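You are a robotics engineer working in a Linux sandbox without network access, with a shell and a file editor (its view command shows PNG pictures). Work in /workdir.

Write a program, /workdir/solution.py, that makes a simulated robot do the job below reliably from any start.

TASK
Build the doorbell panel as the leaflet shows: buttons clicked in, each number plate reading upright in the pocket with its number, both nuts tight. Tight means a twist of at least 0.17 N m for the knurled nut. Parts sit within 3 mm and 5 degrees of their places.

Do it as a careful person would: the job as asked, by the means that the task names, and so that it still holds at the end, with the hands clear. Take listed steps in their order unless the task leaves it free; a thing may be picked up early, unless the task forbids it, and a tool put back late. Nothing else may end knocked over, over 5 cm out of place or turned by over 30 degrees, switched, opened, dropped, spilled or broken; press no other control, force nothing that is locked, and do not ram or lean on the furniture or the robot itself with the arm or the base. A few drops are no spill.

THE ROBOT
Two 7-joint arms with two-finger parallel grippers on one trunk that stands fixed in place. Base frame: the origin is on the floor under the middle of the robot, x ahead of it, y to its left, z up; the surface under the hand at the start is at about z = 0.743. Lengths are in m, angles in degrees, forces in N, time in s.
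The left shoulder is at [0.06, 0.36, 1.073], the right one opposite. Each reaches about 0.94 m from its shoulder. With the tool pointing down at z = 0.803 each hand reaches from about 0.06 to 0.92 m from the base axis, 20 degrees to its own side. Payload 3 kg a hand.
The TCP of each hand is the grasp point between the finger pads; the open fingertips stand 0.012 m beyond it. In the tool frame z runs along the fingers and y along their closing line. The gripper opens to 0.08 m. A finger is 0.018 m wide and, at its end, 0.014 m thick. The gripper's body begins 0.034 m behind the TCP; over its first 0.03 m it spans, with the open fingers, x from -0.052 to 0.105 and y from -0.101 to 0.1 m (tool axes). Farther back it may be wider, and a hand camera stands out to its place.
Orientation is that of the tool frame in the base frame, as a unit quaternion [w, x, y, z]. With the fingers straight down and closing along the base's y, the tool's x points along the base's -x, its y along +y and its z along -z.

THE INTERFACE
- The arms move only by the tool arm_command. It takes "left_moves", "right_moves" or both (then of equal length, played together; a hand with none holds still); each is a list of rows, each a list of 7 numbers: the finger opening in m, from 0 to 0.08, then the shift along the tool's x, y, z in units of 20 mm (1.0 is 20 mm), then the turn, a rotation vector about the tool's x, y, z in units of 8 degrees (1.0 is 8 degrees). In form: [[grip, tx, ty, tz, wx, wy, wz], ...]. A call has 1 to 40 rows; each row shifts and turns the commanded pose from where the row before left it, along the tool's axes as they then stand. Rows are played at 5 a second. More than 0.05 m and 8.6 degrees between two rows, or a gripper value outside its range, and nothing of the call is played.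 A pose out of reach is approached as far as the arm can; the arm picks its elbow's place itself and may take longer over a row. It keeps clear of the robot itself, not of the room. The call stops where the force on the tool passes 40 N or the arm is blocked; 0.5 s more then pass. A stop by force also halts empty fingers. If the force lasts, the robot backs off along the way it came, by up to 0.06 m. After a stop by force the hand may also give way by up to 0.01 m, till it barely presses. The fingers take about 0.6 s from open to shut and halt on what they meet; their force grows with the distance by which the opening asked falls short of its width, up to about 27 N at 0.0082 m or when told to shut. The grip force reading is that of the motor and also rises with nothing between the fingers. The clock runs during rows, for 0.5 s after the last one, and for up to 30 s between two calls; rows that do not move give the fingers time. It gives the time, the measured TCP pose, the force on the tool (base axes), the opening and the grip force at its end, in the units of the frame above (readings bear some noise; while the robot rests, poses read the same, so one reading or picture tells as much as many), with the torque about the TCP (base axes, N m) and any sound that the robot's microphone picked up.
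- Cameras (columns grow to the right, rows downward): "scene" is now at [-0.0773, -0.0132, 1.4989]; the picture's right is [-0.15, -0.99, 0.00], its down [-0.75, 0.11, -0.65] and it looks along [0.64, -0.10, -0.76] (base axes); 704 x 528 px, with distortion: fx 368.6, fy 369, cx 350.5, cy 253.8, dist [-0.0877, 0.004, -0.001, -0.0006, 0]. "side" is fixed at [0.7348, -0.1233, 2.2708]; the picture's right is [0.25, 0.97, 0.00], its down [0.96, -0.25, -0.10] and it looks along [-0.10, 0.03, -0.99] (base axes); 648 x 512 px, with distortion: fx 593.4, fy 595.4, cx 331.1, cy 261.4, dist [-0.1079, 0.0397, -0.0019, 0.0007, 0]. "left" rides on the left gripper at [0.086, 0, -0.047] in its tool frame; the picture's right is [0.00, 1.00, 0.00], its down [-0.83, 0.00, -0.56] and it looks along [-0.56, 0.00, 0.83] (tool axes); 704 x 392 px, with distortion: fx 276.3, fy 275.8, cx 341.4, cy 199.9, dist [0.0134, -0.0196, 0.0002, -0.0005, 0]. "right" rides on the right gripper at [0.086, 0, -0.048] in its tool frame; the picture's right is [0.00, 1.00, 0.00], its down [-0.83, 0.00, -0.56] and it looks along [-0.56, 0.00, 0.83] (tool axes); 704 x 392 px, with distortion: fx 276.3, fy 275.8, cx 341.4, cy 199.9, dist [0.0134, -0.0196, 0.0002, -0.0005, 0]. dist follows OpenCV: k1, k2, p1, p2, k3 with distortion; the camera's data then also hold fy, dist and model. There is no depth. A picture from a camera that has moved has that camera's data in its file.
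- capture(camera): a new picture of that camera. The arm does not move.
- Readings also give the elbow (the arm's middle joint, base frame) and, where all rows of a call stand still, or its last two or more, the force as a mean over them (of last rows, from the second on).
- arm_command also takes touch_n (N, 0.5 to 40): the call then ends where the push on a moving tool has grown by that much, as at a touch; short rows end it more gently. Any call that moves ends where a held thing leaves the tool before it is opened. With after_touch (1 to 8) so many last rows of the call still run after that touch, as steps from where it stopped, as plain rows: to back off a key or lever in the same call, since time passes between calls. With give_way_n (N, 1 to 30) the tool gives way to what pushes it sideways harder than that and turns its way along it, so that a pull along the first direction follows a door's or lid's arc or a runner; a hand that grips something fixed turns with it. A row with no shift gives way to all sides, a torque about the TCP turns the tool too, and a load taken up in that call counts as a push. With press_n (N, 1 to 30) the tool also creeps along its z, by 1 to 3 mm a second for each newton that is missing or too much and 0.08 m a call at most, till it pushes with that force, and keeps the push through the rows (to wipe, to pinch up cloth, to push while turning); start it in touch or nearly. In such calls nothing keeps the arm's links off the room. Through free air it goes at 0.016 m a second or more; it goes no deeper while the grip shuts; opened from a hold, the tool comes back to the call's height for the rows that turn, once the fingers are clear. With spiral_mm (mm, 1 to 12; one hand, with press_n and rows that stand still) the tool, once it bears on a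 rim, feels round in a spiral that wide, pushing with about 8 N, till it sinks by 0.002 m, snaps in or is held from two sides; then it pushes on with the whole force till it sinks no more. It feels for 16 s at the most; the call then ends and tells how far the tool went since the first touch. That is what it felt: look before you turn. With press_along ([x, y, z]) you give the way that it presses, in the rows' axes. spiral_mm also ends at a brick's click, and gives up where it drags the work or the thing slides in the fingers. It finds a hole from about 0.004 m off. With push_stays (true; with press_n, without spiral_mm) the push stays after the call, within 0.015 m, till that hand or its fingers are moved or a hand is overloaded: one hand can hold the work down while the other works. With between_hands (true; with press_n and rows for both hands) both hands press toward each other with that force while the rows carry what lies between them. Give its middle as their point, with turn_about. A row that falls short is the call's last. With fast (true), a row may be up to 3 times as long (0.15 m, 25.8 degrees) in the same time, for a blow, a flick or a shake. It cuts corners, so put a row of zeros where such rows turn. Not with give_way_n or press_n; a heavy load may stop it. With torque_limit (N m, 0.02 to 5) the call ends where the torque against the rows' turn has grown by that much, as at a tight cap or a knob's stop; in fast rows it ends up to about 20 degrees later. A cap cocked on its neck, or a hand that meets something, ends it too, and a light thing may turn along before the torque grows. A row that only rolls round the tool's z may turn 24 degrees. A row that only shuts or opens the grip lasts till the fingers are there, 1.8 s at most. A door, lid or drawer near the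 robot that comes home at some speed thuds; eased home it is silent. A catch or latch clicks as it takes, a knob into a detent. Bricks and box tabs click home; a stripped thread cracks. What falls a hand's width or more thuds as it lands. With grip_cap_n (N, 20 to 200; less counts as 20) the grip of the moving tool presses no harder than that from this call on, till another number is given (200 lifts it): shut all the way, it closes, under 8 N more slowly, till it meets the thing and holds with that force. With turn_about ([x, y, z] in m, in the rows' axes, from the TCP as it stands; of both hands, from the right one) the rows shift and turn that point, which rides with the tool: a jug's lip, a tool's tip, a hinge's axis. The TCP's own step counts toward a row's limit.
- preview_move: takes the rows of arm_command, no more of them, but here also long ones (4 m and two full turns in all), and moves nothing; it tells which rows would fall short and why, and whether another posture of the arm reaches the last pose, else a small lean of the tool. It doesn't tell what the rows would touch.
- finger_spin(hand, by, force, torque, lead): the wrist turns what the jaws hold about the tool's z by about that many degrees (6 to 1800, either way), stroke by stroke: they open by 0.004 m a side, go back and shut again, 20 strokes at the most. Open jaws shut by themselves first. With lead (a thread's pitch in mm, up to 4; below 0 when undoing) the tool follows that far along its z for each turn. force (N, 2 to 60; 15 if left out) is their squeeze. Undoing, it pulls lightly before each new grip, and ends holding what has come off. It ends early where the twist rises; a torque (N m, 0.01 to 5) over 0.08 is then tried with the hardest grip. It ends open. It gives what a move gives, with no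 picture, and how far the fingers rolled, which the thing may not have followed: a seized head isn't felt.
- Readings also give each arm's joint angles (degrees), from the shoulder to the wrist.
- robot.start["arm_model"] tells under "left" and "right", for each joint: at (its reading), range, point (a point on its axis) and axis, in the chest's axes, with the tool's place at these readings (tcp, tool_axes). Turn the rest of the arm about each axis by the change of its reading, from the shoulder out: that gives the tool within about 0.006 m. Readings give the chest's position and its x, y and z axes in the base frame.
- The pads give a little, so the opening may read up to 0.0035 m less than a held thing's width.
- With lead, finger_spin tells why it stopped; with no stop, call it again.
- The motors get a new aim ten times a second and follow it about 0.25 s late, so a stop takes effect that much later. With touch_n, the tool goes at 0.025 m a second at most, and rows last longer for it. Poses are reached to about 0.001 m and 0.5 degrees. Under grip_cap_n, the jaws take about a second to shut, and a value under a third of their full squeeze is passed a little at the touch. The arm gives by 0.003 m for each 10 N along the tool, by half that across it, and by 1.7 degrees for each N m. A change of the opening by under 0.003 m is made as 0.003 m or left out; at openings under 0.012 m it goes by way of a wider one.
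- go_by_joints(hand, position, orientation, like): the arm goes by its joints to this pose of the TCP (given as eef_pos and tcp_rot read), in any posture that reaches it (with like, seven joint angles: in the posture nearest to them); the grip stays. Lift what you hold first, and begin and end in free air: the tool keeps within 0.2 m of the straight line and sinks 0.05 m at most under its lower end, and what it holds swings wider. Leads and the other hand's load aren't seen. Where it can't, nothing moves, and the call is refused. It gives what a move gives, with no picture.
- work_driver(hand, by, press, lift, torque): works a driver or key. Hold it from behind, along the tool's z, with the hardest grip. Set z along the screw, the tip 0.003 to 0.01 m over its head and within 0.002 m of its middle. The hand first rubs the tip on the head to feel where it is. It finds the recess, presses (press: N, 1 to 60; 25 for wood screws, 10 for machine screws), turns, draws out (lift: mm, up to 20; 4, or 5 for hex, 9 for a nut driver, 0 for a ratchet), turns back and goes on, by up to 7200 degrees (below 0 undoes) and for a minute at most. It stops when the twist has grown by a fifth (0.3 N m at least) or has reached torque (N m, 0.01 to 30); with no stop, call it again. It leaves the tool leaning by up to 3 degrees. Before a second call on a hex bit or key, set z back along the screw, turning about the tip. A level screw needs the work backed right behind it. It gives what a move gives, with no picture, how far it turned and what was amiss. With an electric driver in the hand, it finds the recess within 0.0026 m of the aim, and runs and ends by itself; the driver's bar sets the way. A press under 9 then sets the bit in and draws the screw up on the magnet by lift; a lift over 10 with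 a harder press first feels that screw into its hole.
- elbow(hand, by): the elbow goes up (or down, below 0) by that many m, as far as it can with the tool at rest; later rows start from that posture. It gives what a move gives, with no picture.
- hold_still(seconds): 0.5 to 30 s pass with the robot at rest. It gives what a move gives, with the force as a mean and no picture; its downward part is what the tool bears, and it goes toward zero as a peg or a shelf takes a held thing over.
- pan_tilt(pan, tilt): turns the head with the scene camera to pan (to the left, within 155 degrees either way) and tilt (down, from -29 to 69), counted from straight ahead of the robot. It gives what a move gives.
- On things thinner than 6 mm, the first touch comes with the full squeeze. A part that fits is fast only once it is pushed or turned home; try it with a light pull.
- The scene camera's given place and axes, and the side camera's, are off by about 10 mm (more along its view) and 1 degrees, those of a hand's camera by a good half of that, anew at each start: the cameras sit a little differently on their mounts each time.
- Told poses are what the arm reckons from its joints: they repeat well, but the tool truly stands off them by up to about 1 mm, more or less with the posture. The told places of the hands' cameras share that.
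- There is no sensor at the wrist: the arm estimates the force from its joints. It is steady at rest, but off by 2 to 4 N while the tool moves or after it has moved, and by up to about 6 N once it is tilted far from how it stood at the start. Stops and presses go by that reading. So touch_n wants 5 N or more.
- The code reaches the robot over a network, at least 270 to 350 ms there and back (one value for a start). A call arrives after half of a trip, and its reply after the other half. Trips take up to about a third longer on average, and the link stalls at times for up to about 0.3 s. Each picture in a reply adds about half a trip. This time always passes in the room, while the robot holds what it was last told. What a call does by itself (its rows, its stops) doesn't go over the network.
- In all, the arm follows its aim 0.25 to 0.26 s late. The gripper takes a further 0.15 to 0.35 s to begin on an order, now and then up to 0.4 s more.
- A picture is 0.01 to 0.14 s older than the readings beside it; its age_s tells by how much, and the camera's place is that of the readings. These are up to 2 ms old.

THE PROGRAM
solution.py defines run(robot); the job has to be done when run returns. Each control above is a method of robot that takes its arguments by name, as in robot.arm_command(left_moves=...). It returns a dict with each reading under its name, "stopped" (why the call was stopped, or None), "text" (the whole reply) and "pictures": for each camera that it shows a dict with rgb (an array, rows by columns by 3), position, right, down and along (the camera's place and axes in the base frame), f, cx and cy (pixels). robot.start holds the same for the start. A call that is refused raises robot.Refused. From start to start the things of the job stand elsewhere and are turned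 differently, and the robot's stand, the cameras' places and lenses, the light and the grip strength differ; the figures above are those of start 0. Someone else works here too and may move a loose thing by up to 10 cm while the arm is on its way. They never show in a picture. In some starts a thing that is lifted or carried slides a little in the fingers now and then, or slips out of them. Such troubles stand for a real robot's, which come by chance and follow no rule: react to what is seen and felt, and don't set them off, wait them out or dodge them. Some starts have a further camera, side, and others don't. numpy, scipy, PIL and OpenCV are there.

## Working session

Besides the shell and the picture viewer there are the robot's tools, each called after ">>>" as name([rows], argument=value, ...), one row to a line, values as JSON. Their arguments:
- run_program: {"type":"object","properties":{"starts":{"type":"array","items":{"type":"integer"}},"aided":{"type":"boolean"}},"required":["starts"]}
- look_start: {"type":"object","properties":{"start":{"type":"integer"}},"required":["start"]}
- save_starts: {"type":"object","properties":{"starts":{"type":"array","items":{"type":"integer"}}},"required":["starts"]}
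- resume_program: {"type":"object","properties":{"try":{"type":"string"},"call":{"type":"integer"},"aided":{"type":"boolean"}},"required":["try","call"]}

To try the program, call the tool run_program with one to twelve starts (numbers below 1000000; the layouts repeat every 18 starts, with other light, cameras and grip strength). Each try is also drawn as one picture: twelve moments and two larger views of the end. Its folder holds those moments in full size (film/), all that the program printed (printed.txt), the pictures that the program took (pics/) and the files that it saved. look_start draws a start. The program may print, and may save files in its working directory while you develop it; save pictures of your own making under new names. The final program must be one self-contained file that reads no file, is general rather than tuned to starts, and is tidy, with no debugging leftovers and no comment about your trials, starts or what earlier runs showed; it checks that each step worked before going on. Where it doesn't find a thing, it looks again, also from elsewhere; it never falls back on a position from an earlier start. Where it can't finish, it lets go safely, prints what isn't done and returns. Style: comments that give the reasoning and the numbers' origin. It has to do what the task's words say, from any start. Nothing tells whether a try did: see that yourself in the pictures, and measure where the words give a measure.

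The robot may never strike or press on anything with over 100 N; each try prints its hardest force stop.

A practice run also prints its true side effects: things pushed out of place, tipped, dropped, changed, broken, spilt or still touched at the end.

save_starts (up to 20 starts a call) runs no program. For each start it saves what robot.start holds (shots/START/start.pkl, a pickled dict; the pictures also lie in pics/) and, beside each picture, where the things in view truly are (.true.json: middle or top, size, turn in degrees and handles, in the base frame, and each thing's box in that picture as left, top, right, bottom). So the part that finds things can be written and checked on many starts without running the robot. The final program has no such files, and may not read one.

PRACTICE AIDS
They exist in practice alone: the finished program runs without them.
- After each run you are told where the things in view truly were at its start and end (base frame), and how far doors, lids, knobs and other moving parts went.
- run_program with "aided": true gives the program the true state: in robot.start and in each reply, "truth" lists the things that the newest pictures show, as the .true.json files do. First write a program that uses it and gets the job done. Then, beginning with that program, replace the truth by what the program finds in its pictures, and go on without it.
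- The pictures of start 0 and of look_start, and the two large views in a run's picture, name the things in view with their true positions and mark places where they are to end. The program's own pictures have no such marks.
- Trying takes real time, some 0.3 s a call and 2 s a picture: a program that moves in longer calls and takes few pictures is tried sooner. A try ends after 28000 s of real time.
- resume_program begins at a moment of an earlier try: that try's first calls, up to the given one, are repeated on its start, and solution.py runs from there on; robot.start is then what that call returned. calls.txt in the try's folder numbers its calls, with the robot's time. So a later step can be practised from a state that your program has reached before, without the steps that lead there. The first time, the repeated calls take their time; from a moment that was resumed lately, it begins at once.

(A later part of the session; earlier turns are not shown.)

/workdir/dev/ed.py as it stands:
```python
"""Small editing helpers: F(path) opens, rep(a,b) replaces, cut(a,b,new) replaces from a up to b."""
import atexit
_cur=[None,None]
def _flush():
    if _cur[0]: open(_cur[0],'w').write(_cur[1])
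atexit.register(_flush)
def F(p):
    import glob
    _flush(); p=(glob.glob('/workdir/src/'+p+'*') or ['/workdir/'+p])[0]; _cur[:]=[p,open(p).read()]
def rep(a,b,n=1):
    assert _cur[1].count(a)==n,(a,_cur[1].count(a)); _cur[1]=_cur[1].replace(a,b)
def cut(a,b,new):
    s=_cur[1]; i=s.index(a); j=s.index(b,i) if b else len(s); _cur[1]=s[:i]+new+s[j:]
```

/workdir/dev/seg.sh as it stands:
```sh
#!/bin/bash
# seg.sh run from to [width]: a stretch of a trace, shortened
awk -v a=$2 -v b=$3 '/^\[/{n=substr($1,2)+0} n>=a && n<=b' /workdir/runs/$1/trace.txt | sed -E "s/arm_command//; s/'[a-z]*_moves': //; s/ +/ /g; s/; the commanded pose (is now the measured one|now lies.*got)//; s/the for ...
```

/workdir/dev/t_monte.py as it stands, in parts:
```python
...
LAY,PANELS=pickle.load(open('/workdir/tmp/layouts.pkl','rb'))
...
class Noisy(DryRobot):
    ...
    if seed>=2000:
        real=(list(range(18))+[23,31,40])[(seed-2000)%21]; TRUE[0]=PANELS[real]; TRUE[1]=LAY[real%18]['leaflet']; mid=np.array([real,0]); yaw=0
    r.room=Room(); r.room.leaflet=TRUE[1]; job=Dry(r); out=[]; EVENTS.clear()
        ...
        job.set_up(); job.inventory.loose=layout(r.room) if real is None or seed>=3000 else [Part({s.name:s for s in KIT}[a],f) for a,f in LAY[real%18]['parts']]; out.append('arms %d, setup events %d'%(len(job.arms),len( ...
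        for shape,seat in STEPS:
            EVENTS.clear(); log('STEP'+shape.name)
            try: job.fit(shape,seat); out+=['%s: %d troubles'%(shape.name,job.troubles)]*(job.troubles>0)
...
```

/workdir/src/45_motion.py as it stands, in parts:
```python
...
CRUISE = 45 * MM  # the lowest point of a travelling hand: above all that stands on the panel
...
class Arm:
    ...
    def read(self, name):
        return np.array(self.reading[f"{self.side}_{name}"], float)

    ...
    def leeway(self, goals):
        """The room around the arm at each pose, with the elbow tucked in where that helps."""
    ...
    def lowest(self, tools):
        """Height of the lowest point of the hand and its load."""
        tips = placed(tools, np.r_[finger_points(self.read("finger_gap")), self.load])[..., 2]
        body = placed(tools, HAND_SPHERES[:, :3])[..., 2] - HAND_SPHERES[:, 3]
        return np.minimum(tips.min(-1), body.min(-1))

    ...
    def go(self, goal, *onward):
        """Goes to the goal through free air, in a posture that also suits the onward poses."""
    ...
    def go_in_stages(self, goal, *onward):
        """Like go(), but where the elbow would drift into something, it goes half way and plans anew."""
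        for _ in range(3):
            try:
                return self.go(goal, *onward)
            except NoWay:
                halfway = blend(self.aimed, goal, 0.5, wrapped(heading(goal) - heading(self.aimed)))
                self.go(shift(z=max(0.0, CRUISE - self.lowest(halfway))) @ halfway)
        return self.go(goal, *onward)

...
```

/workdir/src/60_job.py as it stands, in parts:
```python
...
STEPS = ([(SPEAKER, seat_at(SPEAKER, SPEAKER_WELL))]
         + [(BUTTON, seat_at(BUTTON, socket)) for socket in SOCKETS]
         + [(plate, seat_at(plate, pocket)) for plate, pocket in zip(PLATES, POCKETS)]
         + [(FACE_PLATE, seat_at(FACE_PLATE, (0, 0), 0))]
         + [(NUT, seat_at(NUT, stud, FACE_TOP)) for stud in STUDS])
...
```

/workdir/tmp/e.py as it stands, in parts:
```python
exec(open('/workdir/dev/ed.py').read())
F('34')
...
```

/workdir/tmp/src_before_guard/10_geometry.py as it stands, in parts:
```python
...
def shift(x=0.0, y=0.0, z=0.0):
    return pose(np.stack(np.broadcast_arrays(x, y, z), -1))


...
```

>>> run_program(starts=[208,220,226,227,228,229,231,234,235,237,239,243], aided=true)

```text
start 208: the program ran to its end; ended at 1735 s after 740 calls; force stops 0; side effects: none; picture: runs/034_start208/film.png
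truly, at the start (base frame, m): round speaker middle [0.586, -0.277, 0.763], turned -157.0 degrees; number plate middle [0.784, -0.362, 0.763], turned 14.0 degrees; number plate middle [0.66, -0.217, 0.763], turned -80.0 degrees; number plate middle [0.732, -0.356, 0.763], turned 103.0 degrees; number plate middle [0.526, -0.33, 0.763], turned 9.0 degrees; number plate middle [0.534, -0.21, 0.763], turned -95.0 degrees; number plate middle [0.728, -0.219, 0.763], turned 22.0 degrees; number plate middle [0.613, -0.368, 0.763], turned 126.0 degrees; number plate middle [0.753, -0.444, 0.754], turned -53.0 degrees; face plate middle [0.528, 0.308, 0.767], turned -83.0 degrees; bell button middle [0.638, 0.452, 0.765], turned 179.0 degrees; bell button middle [0.639, 0.334, 0.765], turned 4.0 degrees; bell button middle [0.698, 0.492, 0.756], turned 150.0 degrees; bell button middle [0.783, 0.29, 0.754], turned -86.0 degrees; bell button middle [0.704, 0.357, 0.765], turned -104.0 degrees; bell button middle [0.729, 0.457, 0.765], turned -67.0 degrees
truly, at the end (base frame, m): round speaker middle [0.695, 0.107, 0.787], turned -128.0 degrees; number plate middle [0.722, 0.029, 0.787], turned -83.0 degrees; number plate middle [0.686, 0.025, 0.787], turned -84.0 degrees; number plate middle [0.65, 0.021, 0.787], turned -84.0 degrees; number plate middle [0.614, 0.017, 0.787], turned -83.0 degrees; number plate middle [0.732, -0.063, 0.787], turned -83.0 degrees; number plate middle [0.697, -0.067, 0.787], turned -83.0 degrees; number plate middle [0.661, -0.072, 0.787], turned -83.0 degrees; number plate middle [0.625, -0.075, 0.787], turned -83.0 degrees; face plate middle [0.669, 0.015, 0.797], turned -83.0 degrees; bell button middle [0.692, -0.03, 0.789], turned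 129.0 degrees; bell button middle [0.681, 0.063, 0.789], turned 58.0 degrees; bell button middle [0.62, -0.038, 0.789], turned -137.0 degrees; bell button middle [0.61, 0.054, 0.789], turned -114.0 degrees; bell button middle [0.728, -0.026, 0.789], turned -130.0 degrees; bell button middle [0.656, -0.034, 0.789], turned 146.0 degrees
real 3191 cpu 72 sim 1735 calls 740

start 220: the program ran to its end; ended at 1425 s after 570 calls; force stops 3, the hardest at 40 N; side effects: none; picture: runs/034_start220/film.png
truly, at the start (base frame, m): round speaker middle [0.442, -0.099, 0.75], turned -174.0 degrees; number plate middle [0.65, -0.095, 0.75], turned 79.0 degrees; number plate middle [0.695, -0.269, 0.75], turned -170.0 degrees; number plate middle [0.721, -0.188, 0.75], turned 29.0 degrees; number plate middle [0.443, -0.182, 0.75], turned 23.0 degrees; number plate middle [0.506, -0.295, 0.75], turned -104.0 degrees; number plate middle [0.721, -0.073, 0.75], turned 162.0 degrees; number plate middle [0.449, -0.292, 0.75], turned 178.0 degrees; number plate middle [0.67, -0.361, 0.741], turned -46.0 degrees; face plate middle [0.466, 0.416, 0.754], turned -87.0 degrees; bell button middle [0.631, 0.436, 0.752], turned -112.0 degrees; bell button middle [0.688, 0.511, 0.752], turned -28.0 degrees; bell button middle [0.689, 0.396, 0.752], turned -48.0 degrees; bell button middle [0.572, 0.38, 0.752], turned 48.0 degrees; bell button middle [0.643, 0.471, 0.752], turned -120.0 degrees; bell button middle [0.571, 0.562, 0.752], turned 129.0 degrees
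truly, at the end (base frame, m): round speaker middle [0.618, 0.205, 0.774], turned -164.0 degrees; number plate middle [0.641, 0.126, 0.774], turned -87.0 degrees; number plate middle [0.605, 0.124, 0.774], turned -87.0 degrees; number plate middle [0.569, 0.121, 0.774], turned -87.0 degrees; number plate middle [0.533, 0.12, 0.774], turned -87.0 degrees; number plate middle [0.645, 0.032, 0.774], turned -87.0 degrees; number plate middle [0.61, 0.031, 0.774], turned -88.0 degrees; number plate middle [0.573, 0.028, 0.774], turned -87.0 degrees; number plate middle [0.538, 0.026, 0.774], turned -87.0 degrees; face plate middle [0.587, 0.114, 0.784], turned -87.0 degrees; bell button middle [0.531, 0.157, 0.776], turned -172.0 degrees; bell button middle [0.608, 0.068, 0.776], turned -85.0 degrees; bell button middle [0.567, 0.159, 0.776], turned -78.0 degrees; bell button middle [0.639, 0.163, 0.776], turned 4.0 degrees; bell button middle [0.644, 0.07, 0.776], turned -156.0 degrees; bell button middle [0.572, 0.066, 0.776], turned 76.0 degrees
real 2649 cpu 50 sim 1425 calls 570

start 226: the program ran to its end; ended at 1642 s after 670 calls; force stops 0; side effects: none; picture: runs/034_start226/film.png
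truly, at the start (base frame, m): round speaker middle [0.586, -0.277, 0.749], turned -157.0 degrees; number plate middle [0.784, -0.362, 0.749], turned 14.0 degrees; number plate middle [0.66, -0.217, 0.749], turned -80.0 degrees; number plate middle [0.732, -0.356, 0.749], turned 103.0 degrees; number plate middle [0.526, -0.33, 0.749], turned 9.0 degrees; number plate middle [0.534, -0.21, 0.749], turned -95.0 degrees; number plate middle [0.728, -0.219, 0.749], turned 22.0 degrees; number plate middle [0.613, -0.368, 0.749], turned 126.0 degrees; number plate middle [0.753, -0.444, 0.74], turned -53.0 degrees; face plate middle [0.528, 0.308, 0.753], turned -83.0 degrees; bell button middle [0.638, 0.452, 0.751], turned 179.0 degrees; bell button middle [0.639, 0.334, 0.751], turned 4.0 degrees; bell button middle [0.698, 0.492, 0.742], turned 150.0 degrees; bell button middle [0.783, 0.29, 0.74], turned -86.0 degrees; bell button middle [0.704, 0.357, 0.751], turned -104.0 degrees; bell button middle [0.729, 0.457, 0.751], turned -67.0 degrees
truly, at the end (base frame, m): round speaker middle [0.694, 0.106, 0.773], turned -129.0 degrees; number plate middle [0.72, 0.029, 0.773], turned -84.0 degrees; number plate middle [0.685, 0.025, 0.773], turned -84.0 degrees; number plate middle [0.65, 0.021, 0.773], turned -84.0 degrees; number plate middle [0.613, 0.016, 0.773], turned -84.0 degrees; number plate middle [0.731, -0.063, 0.773], turned -83.0 degrees; number plate middle [0.696, -0.068, 0.773], turned -84.0 degrees; number plate middle [0.66, -0.071, 0.773], turned -84.0 degrees; number plate middle [0.624, -0.075, 0.773], turned -83.0 degrees; face plate middle [0.669, 0.014, 0.783], turned -84.0 degrees; bell button middle [0.691, -0.03, 0.775], turned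 128.0 degrees; bell button middle [0.681, 0.063, 0.775], turned 58.0 degrees; bell button middle [0.62, -0.038, 0.775], turned 175.0 degrees; bell button middle [0.609, 0.055, 0.775], turned -121.0 degrees; bell button middle [0.727, -0.026, 0.775], turned -126.0 degrees; bell button middle [0.655, -0.034, 0.775], turned -119.0 degrees
real 3021 cpu 55 sim 1642 calls 670

start 227: the program ran to its end; ended at 1521 s after 608 calls; force stops 0; side effects: none; picture: runs/034_start227/film.png
truly, at the start (base frame, m): round speaker middle [0.417, -0.288, 0.751], turned -87.0 degrees; number plate middle [0.476, -0.521, 0.742], turned -95.0 degrees; number plate middle [0.525, -0.288, 0.751], turned -93.0 degrees; number plate middle [0.655, -0.391, 0.751], turned -29.0 degrees; number plate middle [0.446, -0.436, 0.751], turned 125.0 degrees; number plate middle [0.414, -0.524, 0.742], turned 45.0 degrees; number plate middle [0.607, -0.308, 0.751], turned 124.0 degrees; number plate middle [0.579, -0.395, 0.751], turned -85.0 degrees; number plate middle [0.586, -0.472, 0.751], turned -163.0 degrees; face plate middle [0.511, 0.254, 0.755], turned -96.0 degrees; bell button middle [0.619, 0.277, 0.752], turned -127.0 degrees; bell button middle [0.657, 0.356, 0.752], turned 119.0 degrees; bell button middle [0.727, 0.157, 0.752], turned 151.0 degrees; bell button middle [0.675, 0.224, 0.752], turned 2.0 degrees; bell button middle [0.725, 0.36, 0.752], turned -73.0 degrees; bell button middle [0.669, 0.269, 0.752], turned 147.0 degrees
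truly, at the end (base frame, m): round speaker middle [0.628, 0.021, 0.775], turned -63.0 degrees; number plate middle [0.638, -0.061, 0.775], turned -96.0 degrees; number plate middle [0.603, -0.057, 0.775], turned -96.0 degrees; number plate middle [0.567, -0.054, 0.775], turned -96.0 degrees; number plate middle [0.53, -0.049, 0.775], turned -96.0 degrees; number plate middle [0.629, -0.153, 0.775], turned -96.0 degrees; number plate middle [0.592, -0.15, 0.775], turned -95.0 degrees; number plate middle [0.557, -0.146, 0.775], turned -96.0 degrees; number plate middle [0.521, -0.142, 0.775], turned -96.0 degrees; face plate middle [0.584, -0.063, 0.785], turned -96.0 degrees; bell button middle [0.57, -0.016, 0.777], turned -154.0 degrees; bell button middle [0.597, -0.112, 0.777], turned 79.0 degrees; bell button middle [0.642, -0.023, 0.777], turned 115.0 degrees; bell button middle [0.606, -0.019, 0.777], turned 55.0 degrees; bell button middle [0.561, -0.108, 0.777], turned -112.0 degrees; bell button middle [0.535, -0.012, 0.777], turned 126.0 degrees
real 2916 cpu 67 sim 1521 calls 608

start 228: the program ran to its end; ended at 1597 s after 675 calls; force stops 1, the hardest at 40 N; side effects: none; picture: runs/034_start228/film.png
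truly, at the start (base frame, m): round speaker middle [0.396, -0.16, 0.753], turned 60.0 degrees; number plate middle [0.552, -0.428, 0.744], turned -142.0 degrees; number plate middle [0.619, -0.363, 0.753], turned -76.0 degrees; number plate middle [0.68, -0.256, 0.753], turned 76.0 degrees; number plate middle [0.601, -0.269, 0.753], turned -148.0 degrees; number plate middle [0.557, -0.16, 0.753], turned -175.0 degrees; number plate middle [0.711, -0.172, 0.753], turned -120.0 degrees; number plate middle [0.444, -0.355, 0.753], turned -150.0 degrees; number plate middle [0.49, -0.239, 0.753], turned -165.0 degrees; face plate middle [0.499, 0.342, 0.757], turned -92.0 degrees; bell button middle [0.732, 0.477, 0.755], turned -113.0 degrees; bell button middle [0.655, 0.364, 0.755], turned -126.0 degrees; bell button middle [0.666, 0.315, 0.755], turned -61.0 degrees; bell button middle [0.711, 0.246, 0.755], turned 96.0 degrees; bell button middle [0.692, 0.419, 0.755], turned -92.0 degrees; bell button middle [0.649, 0.414, 0.755], turned 163.0 degrees
truly, at the end (base frame, m): round speaker middle [0.633, 0.118, 0.777], turned 78.0 degrees; number plate middle [0.649, 0.037, 0.777], turned -92.0 degrees; number plate middle [0.613, 0.038, 0.777], turned -92.0 degrees; number plate middle [0.577, 0.039, 0.777], turned -92.0 degrees; number plate middle [0.541, 0.04, 0.777], turned -92.0 degrees; number plate middle [0.646, -0.056, 0.777], turned -92.0 degrees; number plate middle [0.611, -0.055, 0.777], turned -92.0 degrees; number plate middle [0.575, -0.054, 0.777], turned -92.0 degrees; number plate middle [0.538, -0.053, 0.777], turned -92.0 degrees; face plate middle [0.596, 0.03, 0.787], turned -92.0 degrees; bell button middle [0.575, -0.016, 0.779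], turned -151.0 degrees; bell button middle [0.578, 0.077, 0.779], turned 52.0 degrees; bell button middle [0.614, 0.076, 0.779], turned -8.0 degrees; bell button middle [0.65, 0.075, 0.779], turned 65.0 degrees; bell button middle [0.611, -0.017, 0.779], turned -134.0 degrees; bell button middle [0.542, 0.078, 0.779], turned 123.0 degrees
real 2847 cpu 69 sim 1597 calls 675

start 229: the program ran to its end; ended at 1636 s after 649 calls; force stops 0; side effects: none; picture: runs/034_start229/film.png
truly, at the start (base frame, m): round speaker middle [0.448, -0.179, 0.757], turned 119.0 degrees; number plate middle [0.654, -0.41, 0.752], turned -153.0 degrees; number plate middle [0.558, -0.218, 0.757], turned -171.0 degrees; number plate middle [0.732, -0.242, 0.757], turned 129.0 degrees; number plate middle [0.447, -0.285, 0.757], turned 109.0 degrees; number plate middle [0.634, -0.238, 0.757], turned 148.0 degrees; number plate middle [0.544, -0.405, 0.754], turned 52.0 degrees; number plate middle [0.55, -0.297, 0.757], turned 153.0 degrees; number plate middle [0.716, -0.398, 0.754], turned -52.0 degrees; face plate middle [0.484, 0.321, 0.761], turned -88.0 degrees; bell button middle [0.599, 0.408, 0.758], turned -19.0 degrees; bell button middle [0.593, 0.483, 0.748], turned 2.0 degrees; bell button middle [0.705, 0.295, 0.758], turned -161.0 degrees; bell button middle [0.634, 0.297, 0.758], turned 65.0 degrees; bell button middle [0.711, 0.367, 0.758], turned -126.0 degrees; bell button middle [0.633, 0.374, 0.758], turned 175.0 degrees
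truly, at the end (base frame, m): round speaker middle [0.633, 0.106, 0.781], turned 123.0 degrees; number plate middle [0.654, 0.027, 0.781], turned -88.0 degrees; number plate middle [0.618, 0.025, 0.781], turned -88.0 degrees; number plate middle [0.582, 0.024, 0.781], turned -88.0 degrees; number plate middle [0.546, 0.023, 0.781], turned -88.0 degrees; number plate middle [0.658, -0.066, 0.781], turned -88.0 degrees; number plate middle [0.622, -0.067, 0.781], turned -88.0 degrees; number plate middle [0.586, -0.069, 0.781], turned -88.0 degrees; number plate middle [0.55, -0.07, 0.781], turned -88.0 degrees; face plate middle [0.601, 0.016, 0.791], turned -88.0 degrees; bell button middle [0.62, -0.029, 0.782], turned -52.0 degrees; bell button middle [0.548, -0.032, 0.782], turned 113.0 degrees; bell button middle [0.544, 0.061, 0.782], turned -179.0 degrees; bell button middle [0.58, 0.062, 0.782], turned 44.0 degrees; bell button middle [0.584, -0.031, 0.782], turned -171.0 degrees; bell button middle [0.656, -0.028, 0.782], turned 141.0 degrees
real 2995 cpu 84 sim 1636 calls 649

start 231: the program ran to its end; ended at 1622 s after 653 calls; force stops 0; side effects: none; picture: runs/034_start231/film.png
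truly, at the start (base frame, m): round speaker middle [0.774, -0.234, 0.748], turned -137.0 degrees; number plate middle [0.689, -0.366, 0.739], turned -152.0 degrees; number plate middle [0.676, -0.127, 0.748], turned 93.0 degrees; number plate middle [0.822, -0.374, 0.739], turned -9.0 degrees; number plate middle [0.756, -0.107, 0.748], turned -120.0 degrees; number plate middle [0.605, -0.286, 0.748], turned -68.0 degrees; number plate middle [0.855, -0.242, 0.748], turned -39.0 degrees; number plate middle [0.607, -0.215, 0.748], turned -112.0 degrees; number plate middle [0.815, -0.147, 0.748], turned -112.0 degrees; face plate middle [0.63, 0.396, 0.752], turned -90.0 degrees; bell button middle [0.812, 0.41, 0.75], turned 52.0 degrees; bell button middle [0.782, 0.451, 0.75], turned 47.0 degrees; bell button middle [0.81, 0.361, 0.75], turned 134.0 degrees; bell button middle [0.741, 0.303, 0.75], turned 160.0 degrees; bell button middle [0.855, 0.446, 0.75], turned -66.0 degrees; bell button middle [0.742, 0.519, 0.75], turned 65.0 degrees
truly, at the end (base frame, m): round speaker middle [0.772, 0.176, 0.772], turned -97.0 degrees; number plate middle [0.79, 0.097, 0.772], turned -89.0 degrees; number plate middle [0.755, 0.096, 0.772], turned -89.0 degrees; number plate middle [0.719, 0.096, 0.772], turned -89.0 degrees; number plate middle [0.682, 0.096, 0.772], turned -89.0 degrees; number plate middle [0.792, 0.004, 0.772], turned -90.0 degrees; number plate middle [0.755, 0.003, 0.772], turned -90.0 degrees; number plate middle [0.719, 0.003, 0.772], turned -90.0 degrees; number plate middle [0.684, 0.003, 0.772], turned -89.0 degrees; face plate middle [0.736, 0.088, 0.782], turned -90.0 degrees; bell button middle [0.682, 0.134, 0.774], turned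 34.0 degrees; bell button middle [0.755, 0.042, 0.774], turned 16.0 degrees; bell button middle [0.718, 0.134, 0.774], turned 120.0 degrees; bell button middle [0.79, 0.135, 0.774], turned 76.0 degrees; bell button middle [0.719, 0.041, 0.774], turned -77.0 degrees; bell button middle [0.683, 0.041, 0.774], turned 23.0 degrees
real 3020 cpu 88 sim 1622 calls 653

start 234: the program ran to its end; ended at 1700 s after 705 calls; force stops 1, the hardest at 43 N; side effects: none; picture: runs/034_start234/film.png
truly, at the start (base frame, m): round speaker middle [0.489, -0.295, 0.763], turned -134.0 degrees; number plate middle [0.395, -0.563, 0.754], turned -67.0 degrees; number plate middle [0.409, -0.373, 0.763], turned -95.0 degrees; number plate middle [0.451, -0.557, 0.754], turned -74.0 degrees; number plate middle [0.666, -0.566, 0.754], turned -9.0 degrees; number plate middle [0.696, -0.455, 0.763], turned -87.0 degrees; number plate middle [0.699, -0.355, 0.763], turned -75.0 degrees; number plate middle [0.64, -0.423, 0.763], turned 148.0 degrees; number plate middle [0.581, -0.542, 0.757], turned -152.0 degrees; face plate middle [0.518, 0.21, 0.767], turned 80.0 degrees; bell button middle [0.697, 0.304, 0.764], turned -75.0 degrees; bell button middle [0.65, 0.296, 0.764], turned 7.0 degrees; bell button middle [0.785, 0.362, 0.755], turned -61.0 degrees; bell button middle [0.702, 0.161, 0.764], turned 59.0 degrees; bell button middle [0.752, 0.309, 0.764], turned -18.0 degrees; bell button middle [0.734, 0.237, 0.764], turned 136.0 degrees
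truly, at the end (base frame, m): round speaker middle [0.655, -0.026, 0.787], turned -120.0 degrees; number plate middle [0.666, -0.108, 0.787], turned -95.0 degrees; number plate middle [0.63, -0.104, 0.787], turned -95.0 degrees; number plate middle [0.593, -0.102, 0.787], turned -95.0 degrees; number plate middle [0.558, -0.099, 0.787], turned -95.0 degrees; number plate middle [0.657, -0.201, 0.787], turned -95.0 degrees; number plate middle [0.622, -0.198, 0.787], turned -95.0 degrees; number plate middle [0.586, -0.194, 0.787], turned -95.0 degrees; number plate middle [0.55, -0.191, 0.787], turned -95.0 degrees; face plate middle [0.612, -0.112, 0.797], turned -95.0 degrees; bell button middle [0.661, -0.162, 0.788], turned -106.0 degrees; bell button middle [0.562, -0.06, 0.788], turned -18.0 degrees; bell button middle [0.589, -0.156, 0.788], turned -117.0 degrees; bell button middle [0.669, -0.07, 0.788], turned 30.0 degrees; bell button middle [0.625, -0.159, 0.788], turned -65.0 degrees; bell button middle [0.633, -0.067, 0.788], turned -178.0 degrees
real 3125 cpu 80 sim 1700 calls 705

start 235: the program ran to its end; ended at 1669 s after 693 calls; force stops 1, the hardest at 40 N; side effects: none; picture: runs/034_start235/film.png
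truly, at the start (base frame, m): round speaker middle [0.5, -0.307, 0.75], turned -8.0 degrees; number plate middle [0.785, -0.395, 0.75], turned 63.0 degrees; number plate middle [0.66, -0.262, 0.75], turned 102.0 degrees; number plate middle [0.754, -0.234, 0.75], turned 179.0 degrees; number plate middle [0.566, -0.201, 0.75], turned 13.0 degrees; number plate middle [0.588, -0.309, 0.75], turned -110.0 degrees; number plate middle [0.707, -0.362, 0.75], turned -91.0 degrees; number plate middle [0.508, -0.416, 0.75], turned 115.0 degrees; number plate middle [0.653, -0.361, 0.75], turned 14.0 degrees; face plate middle [0.501, 0.293, 0.754], turned -84.0 degrees; bell button middle [0.706, 0.423, 0.752], turned 146.0 degrees; bell button middle [0.713, 0.353, 0.752], turned -19.0 degrees; bell button middle [0.732, 0.472, 0.741], turned -54.0 degrees; bell button middle [0.709, 0.311, 0.752], turned 99.0 degrees; bell button middle [0.616, 0.329, 0.752], turned -10.0 degrees; bell button middle [0.667, 0.44, 0.752], turned 67.0 degrees
truly, at the end (base frame, m): round speaker middle [0.665, 0.09, 0.774], turned 75.0 degrees; number plate middle [0.691, 0.012, 0.774], turned -84.0 degrees; number plate middle [0.656, 0.008, 0.774], turned -84.0 degrees; number plate middle [0.62, 0.005, 0.774], turned -84.0 degrees; number plate middle [0.583, 0.0, 0.774], turned -84.0 degrees; number plate middle [0.701, -0.081, 0.774], turned -84.0 degrees; number plate middle [0.665, -0.085, 0.774], turned -84.0 degrees; number plate middle [0.63, -0.088, 0.774], turned -84.0 degrees; number plate middle [0.593, -0.092, 0.774], turned -84.0 degrees; face plate middle [0.638, -0.003, 0.784], turned -84.0 degrees; bell button middle [0.661, -0.046, 0.776], turned 104.0 degrees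; bell button middle [0.697, -0.043, 0.776], turned -62.0 degrees; bell button middle [0.589, -0.054, 0.776], turned 90.0 degrees; bell button middle [0.579, 0.038, 0.776], turned 94.0 degrees; bell button middle [0.615, 0.042, 0.776], turned -30.0 degrees; bell button middle [0.625, -0.05, 0.776], turned 16.0 degrees
real 3137 cpu 75 sim 1669 calls 693

start 237: the program ran to its end; ended at 2046 s after 817 calls; force stops 1, the hardest at 40 N; side effects: none; picture: runs/034_start237/film.png
truly, at the start (base frame, m): round speaker middle [0.556, -0.555, 0.757], turned 11.0 degrees; number plate middle [0.736, -0.55, 0.759], turned 179.0 degrees; number plate middle [0.757, -0.326, 0.766], turned -67.0 degrees; number plate middle [0.518, -0.344, 0.766], turned 70.0 degrees; number plate middle [0.677, -0.446, 0.766], turned -132.0 degrees; number plate middle [0.615, -0.463, 0.766], turned 49.0 degrees; number plate middle [0.669, -0.524, 0.764], turned -56.0 degrees; number plate middle [0.589, -0.339, 0.766], turned -18.0 degrees; number plate middle [0.672, -0.385, 0.766], turned -152.0 degrees; face plate middle [0.627, 0.209, 0.77], turned -97.0 degrees; bell button middle [0.803, 0.229, 0.767], turned 165.0 degrees; bell button middle [0.739, 0.211, 0.767], turned -133.0 degrees; bell button middle [0.783, 0.416, 0.758], turned -114.0 degrees; bell button middle [0.806, 0.191, 0.767], turned 42.0 degrees; bell button middle [0.841, 0.193, 0.767], turned -88.0 degrees; bell button middle [0.766, 0.355, 0.757], turned 174.0 degrees
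truly, at the end (base frame, m): round speaker middle [0.744, -0.026, 0.79], turned 63.0 degrees; number plate middle [0.752, -0.107, 0.79], turned -97.0 degrees; number plate middle [0.716, -0.104, 0.79], turned -97.0 degrees; number plate middle [0.681, -0.099, 0.79], turned -97.0 degrees; number plate middle [0.645, -0.095, 0.79], turned -97.0 degrees; number plate middle [0.742, -0.2, 0.79], turned -97.0 degrees; number plate middle [0.706, -0.196, 0.79], turned -97.0 degrees; number plate middle [0.67, -0.191, 0.79], turned -96.0 degrees; number plate middle [0.634, -0.187, 0.79], turned -96.0 degrees; face plate middle [0.698, -0.108, 0.8], turned -97.0 degrees; bell button middle [0.746, -0.162, 0.791], turned 137.0 degrees; bell button middle [0.721, -0.066, 0.791], turned -80.0 degrees; bell button middle [0.639, -0.15, 0.791], turned 129.0 degrees; bell button middle [0.685, -0.062, 0.791], turned 41.0 degrees; bell button middle [0.65, -0.057, 0.791], turned -116.0 degrees; bell button middle [0.674, -0.154, 0.791], turned 76.0 degrees
real 3751 cpu 127 sim 2045 calls 817

start 239: the program ran to its end; ended at 1385 s after 555 calls; force stops 0; side effects: none; picture: runs/034_start239/film.png
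truly, at the start (base frame, m): round speaker middle [0.518, -0.502, 0.738], turned 153.0 degrees; number plate middle [0.558, -0.363, 0.747], turned 172.0 degrees; number plate middle [0.448, -0.382, 0.747], turned 163.0 degrees; number plate middle [0.717, -0.291, 0.747], turned -156.0 degrees; number plate middle [0.668, -0.419, 0.747], turned -132.0 degrees; number plate middle [0.424, -0.234, 0.747], turned -79.0 degrees; number plate middle [0.702, -0.204, 0.747], turned -135.0 degrees; number plate middle [0.455, -0.318, 0.747], turned -89.0 degrees; number plate middle [0.583, -0.271, 0.747], turned 64.0 degrees; face plate middle [0.432, 0.275, 0.751], turned -84.0 degrees; bell button middle [0.61, 0.353, 0.749], turned 99.0 degrees; bell button middle [0.609, 0.313, 0.749], turned 89.0 degrees; bell button middle [0.616, 0.249, 0.749], turned 29.0 degrees; bell button middle [0.663, 0.248, 0.749], turned -108.0 degrees; bell button middle [0.538, 0.402, 0.749], turned 95.0 degrees; bell button middle [0.648, 0.363, 0.749], turned 36.0 degrees
truly, at the end (base frame, m): number plate middle [0.624, -0.005, 0.771], turned -84.0 degrees; number plate middle [0.588, -0.009, 0.771], turned -84.0 degrees; number plate middle [0.552, -0.012, 0.771], turned -84.0 degrees; number plate middle [0.516, -0.016, 0.771], turned -84.0 degrees; number plate middle [0.634, -0.098, 0.771], turned -84.0 degrees; number plate middle [0.597, -0.101, 0.771], turned -84.0 degrees; number plate middle [0.562, -0.105, 0.771], turned -84.0 degrees; number plate middle [0.526, -0.11, 0.771], turned -84.0 degrees; face plate middle [0.571, -0.019, 0.781], turned -84.0 degrees; bell button middle [0.629, -0.06, 0.773], turned 57.0 degrees; bell button middle [0.511, 0.021, 0.773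], turned 71.0 degrees; bell button middle [0.619, 0.033, 0.773], turned 1.0 degrees; bell button middle [0.547, 0.025, 0.773], turned -135.0 degrees; bell button middle [0.593, -0.064, 0.773], turned 56.0 degrees; bell button middle [0.557, -0.068, 0.773], turned -1.0 degrees; bell button middle [0.522, -0.072, 0.773], turned -91.0 degrees
real 2640 cpu 42 sim 1385 calls 555

start 243: the program ran to its end; ended at 1984 s after 803 calls; force stops 0; side effects: none; picture: runs/034_start243/film.png
truly, at the start (base frame, m): round speaker middle [0.776, -0.231, 0.757], turned 58.0 degrees; number plate middle [0.774, -0.061, 0.757], turned 100.0 degrees; number plate middle [0.817, -0.017, 0.757], turned -84.0 degrees; number plate middle [0.616, -0.121, 0.757], turned -110.0 degrees; number plate middle [0.667, -0.065, 0.757], turned -78.0 degrees; number plate middle [0.685, -0.171, 0.757], turned 152.0 degrees; number plate middle [0.872, -0.073, 0.757], turned -80.0 degrees; number plate middle [0.678, -0.296, 0.748], turned -36.0 degrees; number plate middle [0.867, -0.003, 0.757], turned 115.0 degrees; face plate middle [0.594, 0.468, 0.761], turned -84.0 degrees; bell button middle [0.727, 0.53, 0.758], turned 85.0 degrees; bell button middle [0.713, 0.613, 0.758], turned 67.0 degrees; bell button middle [0.705, 0.458, 0.758], turned -51.0 degrees; bell button middle [0.718, 0.396, 0.758], turned -81.0 degrees; bell button middle [0.811, 0.544, 0.758], turned 154.0 degrees; bell button middle [0.693, 0.522, 0.758], turned -174.0 degrees
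truly, at the end (base frame, m): round speaker middle [0.758, 0.264, 0.781], turned 94.0 degrees; number plate middle [0.784, 0.187, 0.781], turned -84.0 degrees; number plate middle [0.749, 0.183, 0.781], turned -84.0 degrees; number plate middle [0.713, 0.179, 0.781], turned -84.0 degrees; number plate middle [0.676, 0.175, 0.781], turned -84.0 degrees; number plate middle [0.794, 0.094, 0.781], turned -84.0 degrees; number plate middle [0.758, 0.09, 0.781], turned -84.0 degrees; number plate middle [0.723, 0.087, 0.781], turned -84.0 degrees; number plate middle [0.687, 0.082, 0.781], turned -84.0 degrees; face plate middle [0.732, 0.173, 0.791], turned -84.0 degrees; bell button middle [0.79, 0.132, 0.782], turned 51.0 degrees; bell button middle [0.718, 0.124, 0.782], turned 15.0 degrees; bell button middle [0.744, 0.22, 0.782], turned -10.0 degrees; bell button middle [0.78, 0.224, 0.782], turned -122.0 degrees; bell button middle [0.754, 0.128, 0.782], turned 109.0 degrees; bell button middle [0.672, 0.213, 0.782], turned 165.0 degrees
real 3635 cpu 113 sim 1984 calls 803
```

```bash
cd /workdir && python3 dev/report.py 034 | cut -c1-900; grep -v "setup events 0$" tmp/mc_a.txt | cut -c1-220; wc -l tmp/mc_a.txt
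```

```text
034_start208 snaps 8  |7 !button slipped out of fingers@326 |8 !button slipped out of fingers@395 |9 P(0.3,0.5,-0.0) |10 !fingers didn't close on plate 2@477 !plate 2 isn't where it was@482 |17 P(0.1,0.8,0.0) slip0.0 |18 spin1060 spin1060 TW+66 ST+89 |19 spin1070 spin1070 TW+13 ST+68
034_start220 snaps 8  |0 slip-2.0 |9 P(-0.0,0.2,0.0) |10 F40@328 |11 F40@350 |12 F40@368 |17 P(-0.3,1.1,-0.0) slip0.0 |18 spin1050 spin1050 TW+63 ST+79 |19 spin1070 spin1070 TW+62 ST+77
034_start226 snaps 8  |0 !speaker slipped out of fingers@93 |9 P(0.1,0.3,-0.0) |15 !plate 7 slipped out of fingers@496 |16 slip3.0 |17 P(0.2,0.2,-0.0) slip0.0 |18 spin1070 spin1060 TW+7 ST+63 |19 spin1070 spin1070 TW+24 ST+80
034_start227 snaps 8  |6 slip-0.5 |9 P(0.3,0.4,-0.0) |13 NOWAY here 0.022 there 0.004@369 NOWAY here 0.009 there 0.004@370 NOWAY here 0.009 there 0.004@370 NOWAY here 0.069 there 0.004@371 !right arm finds no clear way@371 !plate 5 has been moved@377 !plate 5 isn't where it was@386 |17 P(0.2,0.5,0.1) slip0.0 |18 spin1070 spin1070 TW+33 ST+81 |19 spin1080 spin1059 TW+7 ST+22
034_start228 snaps 8  |3 !button slipped out of fingers@147 |8 !button has been moved@321 !button isn't where it was@326 |9 P(0.1,0.2,-0.0) |12 slip0.0 |13 !plate 5 slipped out of fingers@467 |14 slip-0.5 |17 P(0.3,0.5,-0.0) slip0.0 F40@569 |18 spin1170 spin1170 TW+37 ST+45 |19 spin1080 spin1080 TW+24 ST+32
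034_start229 snaps 8  |1 !button has been moved@105 !button isn't where it was@110 |9 P(0.2,0.6,0.0) slip-0.5 |17 P(0.2,1.0,0.2) slip-0.5 slip2.0 sp0>0.2 |18 P(1.0,1.3,0.2) spin1070 spin1070 TW+47 ST+62 |19 spin1080 spin1080 TW+32 ST+47
034_start231 snaps 8  |9 P(0.4,0.4,0.0) |17 P(0.5,1.1,0.1) slip0.0 |18 spin1160 spin1042 TW+2 ST+17 |19 spin1060 spin1060 TW+35 ST+75
034_start234 snaps 8  |1 F40@121 |8 slip0.0 |9 P(0.5,0.4,0.0) |16 !plate 8 has been moved@547 |17 P(0.3,0.8,0.0) slip-0.5 slip0.0 |18 spin1070 spin1070 TW+31 ST+62 |19 spin1080 spin1080 TW+11 ST+41
034_start235 snaps 8  |0 !speaker slipped out of fingers@90 |7 slip6.5 |9 P(0.5,0.3,-0.0) |13 !plate 5 slipped out of fingers@475 |16 F40@548 |17 P(0.3,0.6,0.1) slip0.0 |18 spin1070 spin1060 TW+36 ST+76 |19 spin1070 spin1070 TW+24 ST+63
034_start237 snaps 8  |9 P(0.1,0.4,-0.0) |11 slip-1.5 sp1.5>-1.1 |12 P(0.8,1.7,-0.1) slip0.0 |17 P(0.5,2.2,-0.1) slip-0.5 F40@664 |18 spin1070 spin1060 TW+49 ST+65 |19 !nut has been moved@751 spin1070 spin1070 TW+21 ST+44
034_start239 snaps 8  |3 gone button [-0.3249  0.0747@148 |4 slip-1.0 |9 P(0.4,0.3,-0.0) |11 slip0.5 |17 P(0.1,0.6,0.0) slip0.0 |18 spin1070 spin1070 TW+40 ST+55 |19 spin1080 spin1080 TW+21 ST+44
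034_start243 snaps 8  |0 !speaker slipped out of fingers@120 |9 P(0.1,0.4,-0.0) |15 !plate 7 has been moved@600 !plate 7 isn't where it was@605 |17 P(0.2,0.8,-0.0) slip0.0 |18 spin1170 spin1040 TW+14 ST+21 |19 spin1150 spin1080 TW+1 ST+32
3011 [3 0] yaw 0 cpu 90   arms 2, setup events 0; button: 2 troubles; 
    FAILED there is no way to grasp the button: [-193.  159.  -31.] tilt 90 yaw 177 carries 0
3028 [40  0] yaw 0 cpu 64   arms 2, setup events 0; 
    FAILED there is no way to grasp the plate 7: [587.  54. -31.] tilt 0 yaw 27 carries 0; 
      NOWAY here 0.018 there 0.004 spare -0.030 box6 0.019 row 0/16 sphere 34 at [0.51 0.09 0.19] | box5 -0.027 row 8/9 sphere 8 at [0.57 0.01 0.17] from [0.479 0.055 0.102] to [0.498 0.042 0.085] [ -3.  16.   8. 128. -5
3032 [3 0] yaw 0 cpu 103  worst 0.001 right sphere 73 at [0.59 0.09 0.12] t646 arms 2, setup events 0; 
    FAILED the right arm finds no clear way: [598.  76. -11.] tilt 0 yaw 9 carries 0; 
      NOWAY here 0.012 there 0.061 spare -0.012 box5 -0.001 row 3/18 sphere 75 at [0.57 0.06 0.12] | box15 0.061 row 0/1 sphere 61 at [ 0.16 -0.03  0.08] from [ 0.596  0.075 -0.002] to [ 0.27  -0.048  0.066] [ 11.  64. -
3041 [12  0] yaw 0 cpu 128   
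    CRASH neither arm gets a good look at the panel
3042 [13  0] yaw 0 cpu 47   arms 2, setup events 0; plate 6: 1 troubles
3063 [13  0] yaw 0 cpu 109   arms 2, setup events 0; 
    FAILED there is no way to grasp the button: [-489.  153.  -31.] tilt 180 yaw 43 carries 0
70 tmp/mc_a.txt
```

```bash
cd /workdir && OMP_NUM_THREADS=1 timeout 100 python3 -u dev/t_monte.py 3041 1 -v 2>&1 | head -8 | cut -c1-700;  Q=1 bash dev/seg.sh 034_start227 362 392 330
```

```text
NOWAY here -0.094 there 0.062 spare -0.056 box5 -0.151 row 7/17 sphere 80 at [ 0.66 -0.23  0.42] | other 0.005 row 1/4 sphere 2 at [ 0.27 -0.21  0.42] from [ 0.729 -0.481  0.275] to [ 0.379 -0.162  0.243] [-89. -44.   0. 160.   0.  64. -89.] [array([  5., -34.,   0., 159.,  -0.,  55.,  -0.]), array([ 46., -44., -40., 158., -30.,  62.,  24.]), array([-36., -44.,  40., 157.,  30.,  62., -24.])] 2.2467946863031254 7.246794686303114
NOWAY here -0.094 there 0.004 spare -0.091 box8 -0.094 row 0/1 sphere 34 at [ 0.82 -0.5   0.32] | box5 -0.088 row 5/7 sphere 61 at [ 0.64 -0.27  0.3 ] from [ 0.729 -0.481  0.275] to [ 0.554 -0.322  0.259] [-89. -44.   0. 160.   0.  64. -89.] [array([-39., -67.,   0., 173.,  -0.,  74., -41.]), array([  7., -84., -40., 170., -40.,  92.,  -2.]), array([-85., -84.,  40., 169.,  40.,  92., -81.])] 2.2467946863031254 4.7467946863031205
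look_at the right arm finds no clear way
NOWAY here -0.094 there 0.062 spare -0.056 box5 -0.151 row 7/17 sphere 80 at [ 0.66 -0.23  0.42] | other 0.005 row 1/4 sphere 2 at [ 0.27 -0.21  0.42] from [ 0.729 -0.481  0.275] to [ 0.379 -0.162  0.243] [-89. -44.   0. 160.   0.  64. -89.] [array([  5., -34.,   0., 159.,  -0.,  55.,  -0.]), array([ 46., -44., -40., 158., -30.,  62.,  24.]), array([-36., -44.,  40., 157.,  30.,  62., -24.])] 2.2467946863031254 7.246794686303114
NOWAY here -0.094 there 0.004 spare -0.091 box8 -0.094 row 0/1 sphere 34 at [ 0.82 -0.5   0.32] | box5 -0.088 row 5/7 sphere 61 at [ 0.64 -0.27  0.3 ] from [ 0.729 -0.481  0.275] to [ 0.554 -0.322  0.259] [-89. -44.   0. 160.   0.  64. -89.] [array([-39., -67.,   0., 173.,  -0.,  74., -41.]), array([  7., -84., -40., 170., -40.,  92.,  -2.]), array([-85., -84.,  40., 169.,  40.,  92., -81.])] 2.2467946863031254 4.7467946863031205
look_at the right arm finds no clear way
NOWAY here -0.094 there 0.062 spare -0.056 box5 -0.151 row 7/17 sphere 80 at [ 0.66 -0.23  0.42] | other 0.005 row 1/4 sphere 2 at [ 0.27 -0.21  0.42] from [ 0.729 -0.481  0.275] to [ 0.379 -0.162  0.243] [-89. -44.   0. 160.   0.  64. -89.] [array([  5., -34.,   0., 159.,  -0.,  55.,  -0.]), array([ 46., -44., -40., 158., -30.,  62.,  24.]), array([-36., -44.,  40., 157.,  30.,  62., -24.])] 2.2467946863031254 7.246794686303114
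NOWAY here -0.094 there 0.004 spare -0.091 box8 -0.094 row 0/1 sphere 34 at [ 0.82 -0.5   0.32] | box5 -0.088 row 5/7 sphere 61 at [ 0.64 -0.27  0.3 ] from [ 0.729 -0.481  0.275] to [ 0.554 -0.322  0.259] [-89. -44.   0. 160.   0.  64. -89.] [array([-39., -67.,   0., 173.,  -0.,  74., -41.]), array([  7., -84., -40., 170., -40.,  92.,  -2.]), array([-85., -84.,  40., 169.,  40.,  92., -81.])] 2.2467946863031254 4.7467946863031205
[362 733s] {1} [0.5308, -0.0488, 0.8049] F [0.6, 0.3, -1.7] gap 0.0 27.3 q [19, 29, 13, 123, -14, 30, -41] | 
[363 734s] {3} [0.5307, -0.0486, 0.8049] F [0.5, 0.9, -1.3] gap 0.0 27.2 q [19, 29, 13, 123, -14, 30, -41] | 
[364 736s] {8, 'touch_n': 6} [0.5308, -0.0484, 0.7957] F [0.2, -0.1, 2.3] gap 0.0 27.4 q [20, 31, 13, 123, -14, 29, -40] | {'stopped in row 7': "touch"}
[364 736s] top 6 [-0.5692 0.0182 0.4821] None
[365 738s] {4} [0.5306, -0.0493, 0.8153] F [1.3, 0.6, 0.2] gap 0.0 27.1 q [19, 28, 14, 123, -14, 31, -41] | 
[365 738s] === STEP 13 plate 5
[366 742s] {15} [0.4532, -0.4968, 0.8204] F [1.5, 0.1, -1.4] gap 0.08 0.0 q [1, 12, -17, 147, -25, 31, -9] | 
[368 746s] {10} [0.4473, -0.4928, 0.8569] F [1.8, -0.7, -1.3] gap 0.08 0.1 q [6, 6, -20, 148, -27, 39, 33] | 
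[369 746s] inspect plate 5 2 [ 476.4 -120.9 -30.8] tilt 0 q 0.85 [(1.31, 0), (1.33, 0), (1.08, 180), (1.27, 0)]
[369 746s] legibility -0.6490607081325379
[369 746s] PLAN plate 5 right ('direct', -129, 0, np.float64(0.0325))
[369 746s] NOWAY here 0.022 there 0.004 spare -0.009 box5 0.022 row 0/1 sphere 61 at [ 0.52 -0.07 0.15] | box5 -0.006 row 11/20 sphere 81 at [ 0.53 -0.12 0.19] from [ 0.4425 -0.0912 0.0839] to [ 0.4764 -0.1209 0.0092] [ 6. 6. -20. 148. -27. 39. 33.] [array([-25., 15., 0., 156., 0., 9., 110.]), array([ 27., 23., -40., 152., 54., 
[370 751s] {14} [0.4305, -0.5093, 0.8405] F [0.8, 1.4, 0.1] gap 0.0325 0.0 q [1, 7, -22, 150, -1, 34, 60] | 
[370 751s] NOWAY here 0.009 there 0.004 spare -0.009 box5 0.010 row 0/1 sphere 81 at [ 0.52 -0.07 0.19] | box5 -0.006 row 3/12 sphere 81 at [ 0.53 -0.12 0.18] from [ 0.4594 -0.1061 0.0666] to [ 0.4764 -0.1209 0.0092] [ 1. 7. -22. 150. -1. 34. 60.] [array([-25., 15., 0., 156., 0., 9., 110.]), array([ 27., 23., -40., 152., 54., 18
[370 751s] NOWAY here 0.009 there 0.004 spare -0.009 box5 -0.003 row 5/6 sphere 81 at [ 0.53 -0.11 0.21] | box5 -0.006 row 1/2 sphere 81 at [ 0.53 -0.12 0.18] from [ 0.4594 -0.1061 0.0666] to [ 0.4679 -0.1135 0.0598] [ 1. 7. -22. 150. -1. 34. 60.] [array([-23., 6., 0., 154., 2., 25., 82.]), array([ 19., 8., -40., 153., 14., 26.,
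[371 757s] {12} [0.3937, -0.4195, 1.0226] F [1.6, 2.7, -1.2] gap 0.0325 0.1 q [12, -37, -22, 159, -16, 57, 12] | 
[371 757s] NOWAY here 0.069 there 0.004 spare -0.008 box7 0.069 row 0/3 sphere 34 at [ 0.46 -0.18 0.3 ] | box5 -0.005 row 16/21 sphere 33 at [ 0.55 -0.06 0.15] from [ 0.3742 -0.1508 0.25 ] to [ 0.4764 -0.1209 0.0092] [ 12. -37. -22. 159. -16. 57. 12.] [array([-25., 15., 0., 156., 0., 9., 110.]), array([ 27., 23., -40., 152., 54.
[371 757s] TROUBLE the right arm finds no clear way
[372 763s] {11} [0.4532, -0.5013, 0.8218] F [1.1, -0.7, -0.2] gap 0.08 0.0 q [19, 16, -34, 144, -1, 36, -54] | 
[374 767s] {11} [0.4516, -0.4804, 0.8515] F [0.5, -1.6, 0.4] gap 0.08 0.1 q [39, 11, -49, 147, -23, 39, 7] | 
[375 767s] inspect plate 5 2 [ 476.2 -120.8 -30.8] tilt 0 q 0.85 [(1.3, 0), (1.3, 0), (0.83, 180), (1.25, 0)]
[375 767s] legibility -0.6408311057331868
[375 767s] PLAN plate 5 right ('stage', -39, 0, np.float64(0.06))
[376 775s] {20} [0.414, -0.5239, 0.7822] F [0.6, 0.5, -0.7] gap 0.06 0.1 q [14, 19, -29, 153, 42, 14, -10] | 
[377 775s] last look edge 0.02 colour -0.92
[377 775s] TROUBLE the plate 5 has been moved
[378 778s] {7} [0.4175, -0.4938, 0.8126] F [1.3, 0.6, -2.5] gap 0.06 0.1 q [27, 12, -41, 158, 28, 16, 4] | 
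[379 782s] {9} [0.4397, -0.4513, 0.853] F [0.3, 0.7, -0.6] gap 0.08 0.0 q [42, 2, -54, 156, -27, 26, 84] | 
[380 784s] go_by_joints {'right'} [0.4396, -0.4518, 0.853] F [0.1, 0.1, -0.5] gap 0.08 0.2 q [27, 2, -39, 156, -29, 26, 85] | 
[381 785s] go_by_joints {'right'} [0.4399, -0.4511, 0.8526] F [0.5, 0.3, -0.4] gap 0.08 0.0 q [9, 2, -21, 156, -30, 26, 86] | 
[382 787s] go_by_joints {'right'} [0.4396, -0.4514, 0.8525] F [0.3, -0.3, -0.4] gap 0.08 0.0 q [9, 2, -22, 156, -30, 26, 86] | 
[383 789s] {5} [0.4285, -0.5181, 0.8333] F [1.0, -0.7, 0.9] gap 0.08 0.0 q [5, 7, -27, 154, -42, 23, 89] | 
[385 793s] {15} [0.4496, -0.4952, 0.857] F [1.2, 0.4, -0.5] gap 0.08 0.1 q [6, 7, -20, 146, -24, 41, 35] | 
[386 793s] inspect plate 5 2 [ 464.1 -127.8 -16.3] tilt 100 q -0.13 [(-0.27, 100), (-0.31, 100), (-0.32, 100), (-0.28, 100)]
[386 793s] TROUBLE the plate 5 isn't where it was
[387 797s] {11} [0.4402, -0.4846, 0.9179] F [0.5, -1.5, 1.4] gap 0.08 0.1 q [4, -1, -19, 143, -12, 56, -21] | 
[389 800s] {6} [0.593, -0.4691, 0.9124] F [0.4, -0.3, 0.0] gap 0.08 0.0 q [8, 22, -16, 112, -11, 66, 2] | 
[391 802s] {7} [0.4599, -0.3208, 0.9193] F [1.1, 0.0, -1.8] gap 0.08 0.1 q [13, 0, -9, 141, 4, 59, 7] | 
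[392 802s] find plate 5 [543. -60. -31.] tilt 0 q 0.83 need 1 free True
```

```bash
cd /workdir && python3 - <<'E'
exec(open('/workdir/dev/ed.py').read())
F('45')
rep("""                self.go(shift(z=max(0.0, CRUISE - self.lowest(halfway))) @ halfway)
""","""                halfway = shift(z=max(0.0, CRUISE - self.lowest(halfway))) @ halfway
                if self.leeway(halfway[None])[0] < self.room.margin:
                    raise
                self.go(halfway)
""")
F('dev/t_monte.py')
rep("""TRUE[0]=PANELS[real];""","""real=sorted(PANELS)[(seed-4000)%len(PANELS)] if seed>=4000 else real; r=Noisy(real); TRUE[0]=PANELS[real];""")
rep("""        for shape,seat in STEPS:
""","""        for shape,seat in STEPS if seed<4000 else []:
""")
E
(OMP_NUM_THREADS=1 python3 -u dev/t_monte.py 4000 46 > tmp/mc_a.txt 2>&1 &) ; OMP_NUM_THREADS=1 timeout 100 python3 -u dev/t_monte.py 525 1; OMP_NUM_THREADS=1 timeout 450 python3 -u dev/t_monte.py 4046 47 > tmp/mc_b.txt 2>&1; wc -l tmp/mc_?.txt;  grep -hv "arms 2, setup events 0$" tmp/mc_a.txt tmp/mc_b.txt| cut -c1-220; grep -h "ARMS\|worst" tmp/mc_?.txt
```

```text
525 [-0.08 -0.68] yaw -7 cpu 63   arms 2, setup events 0
  46 tmp/mc_a.txt
  47 tmp/mc_b.txt
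  93 total
4085 [85  0] yaw 0 cpu 4   arms 2, setup events 1
4067 [67  0] yaw 0 cpu 3  worst -0.012 left sphere 67 at [-0.54 -0.36  0.31] t3 arms 2, setup events 0
```

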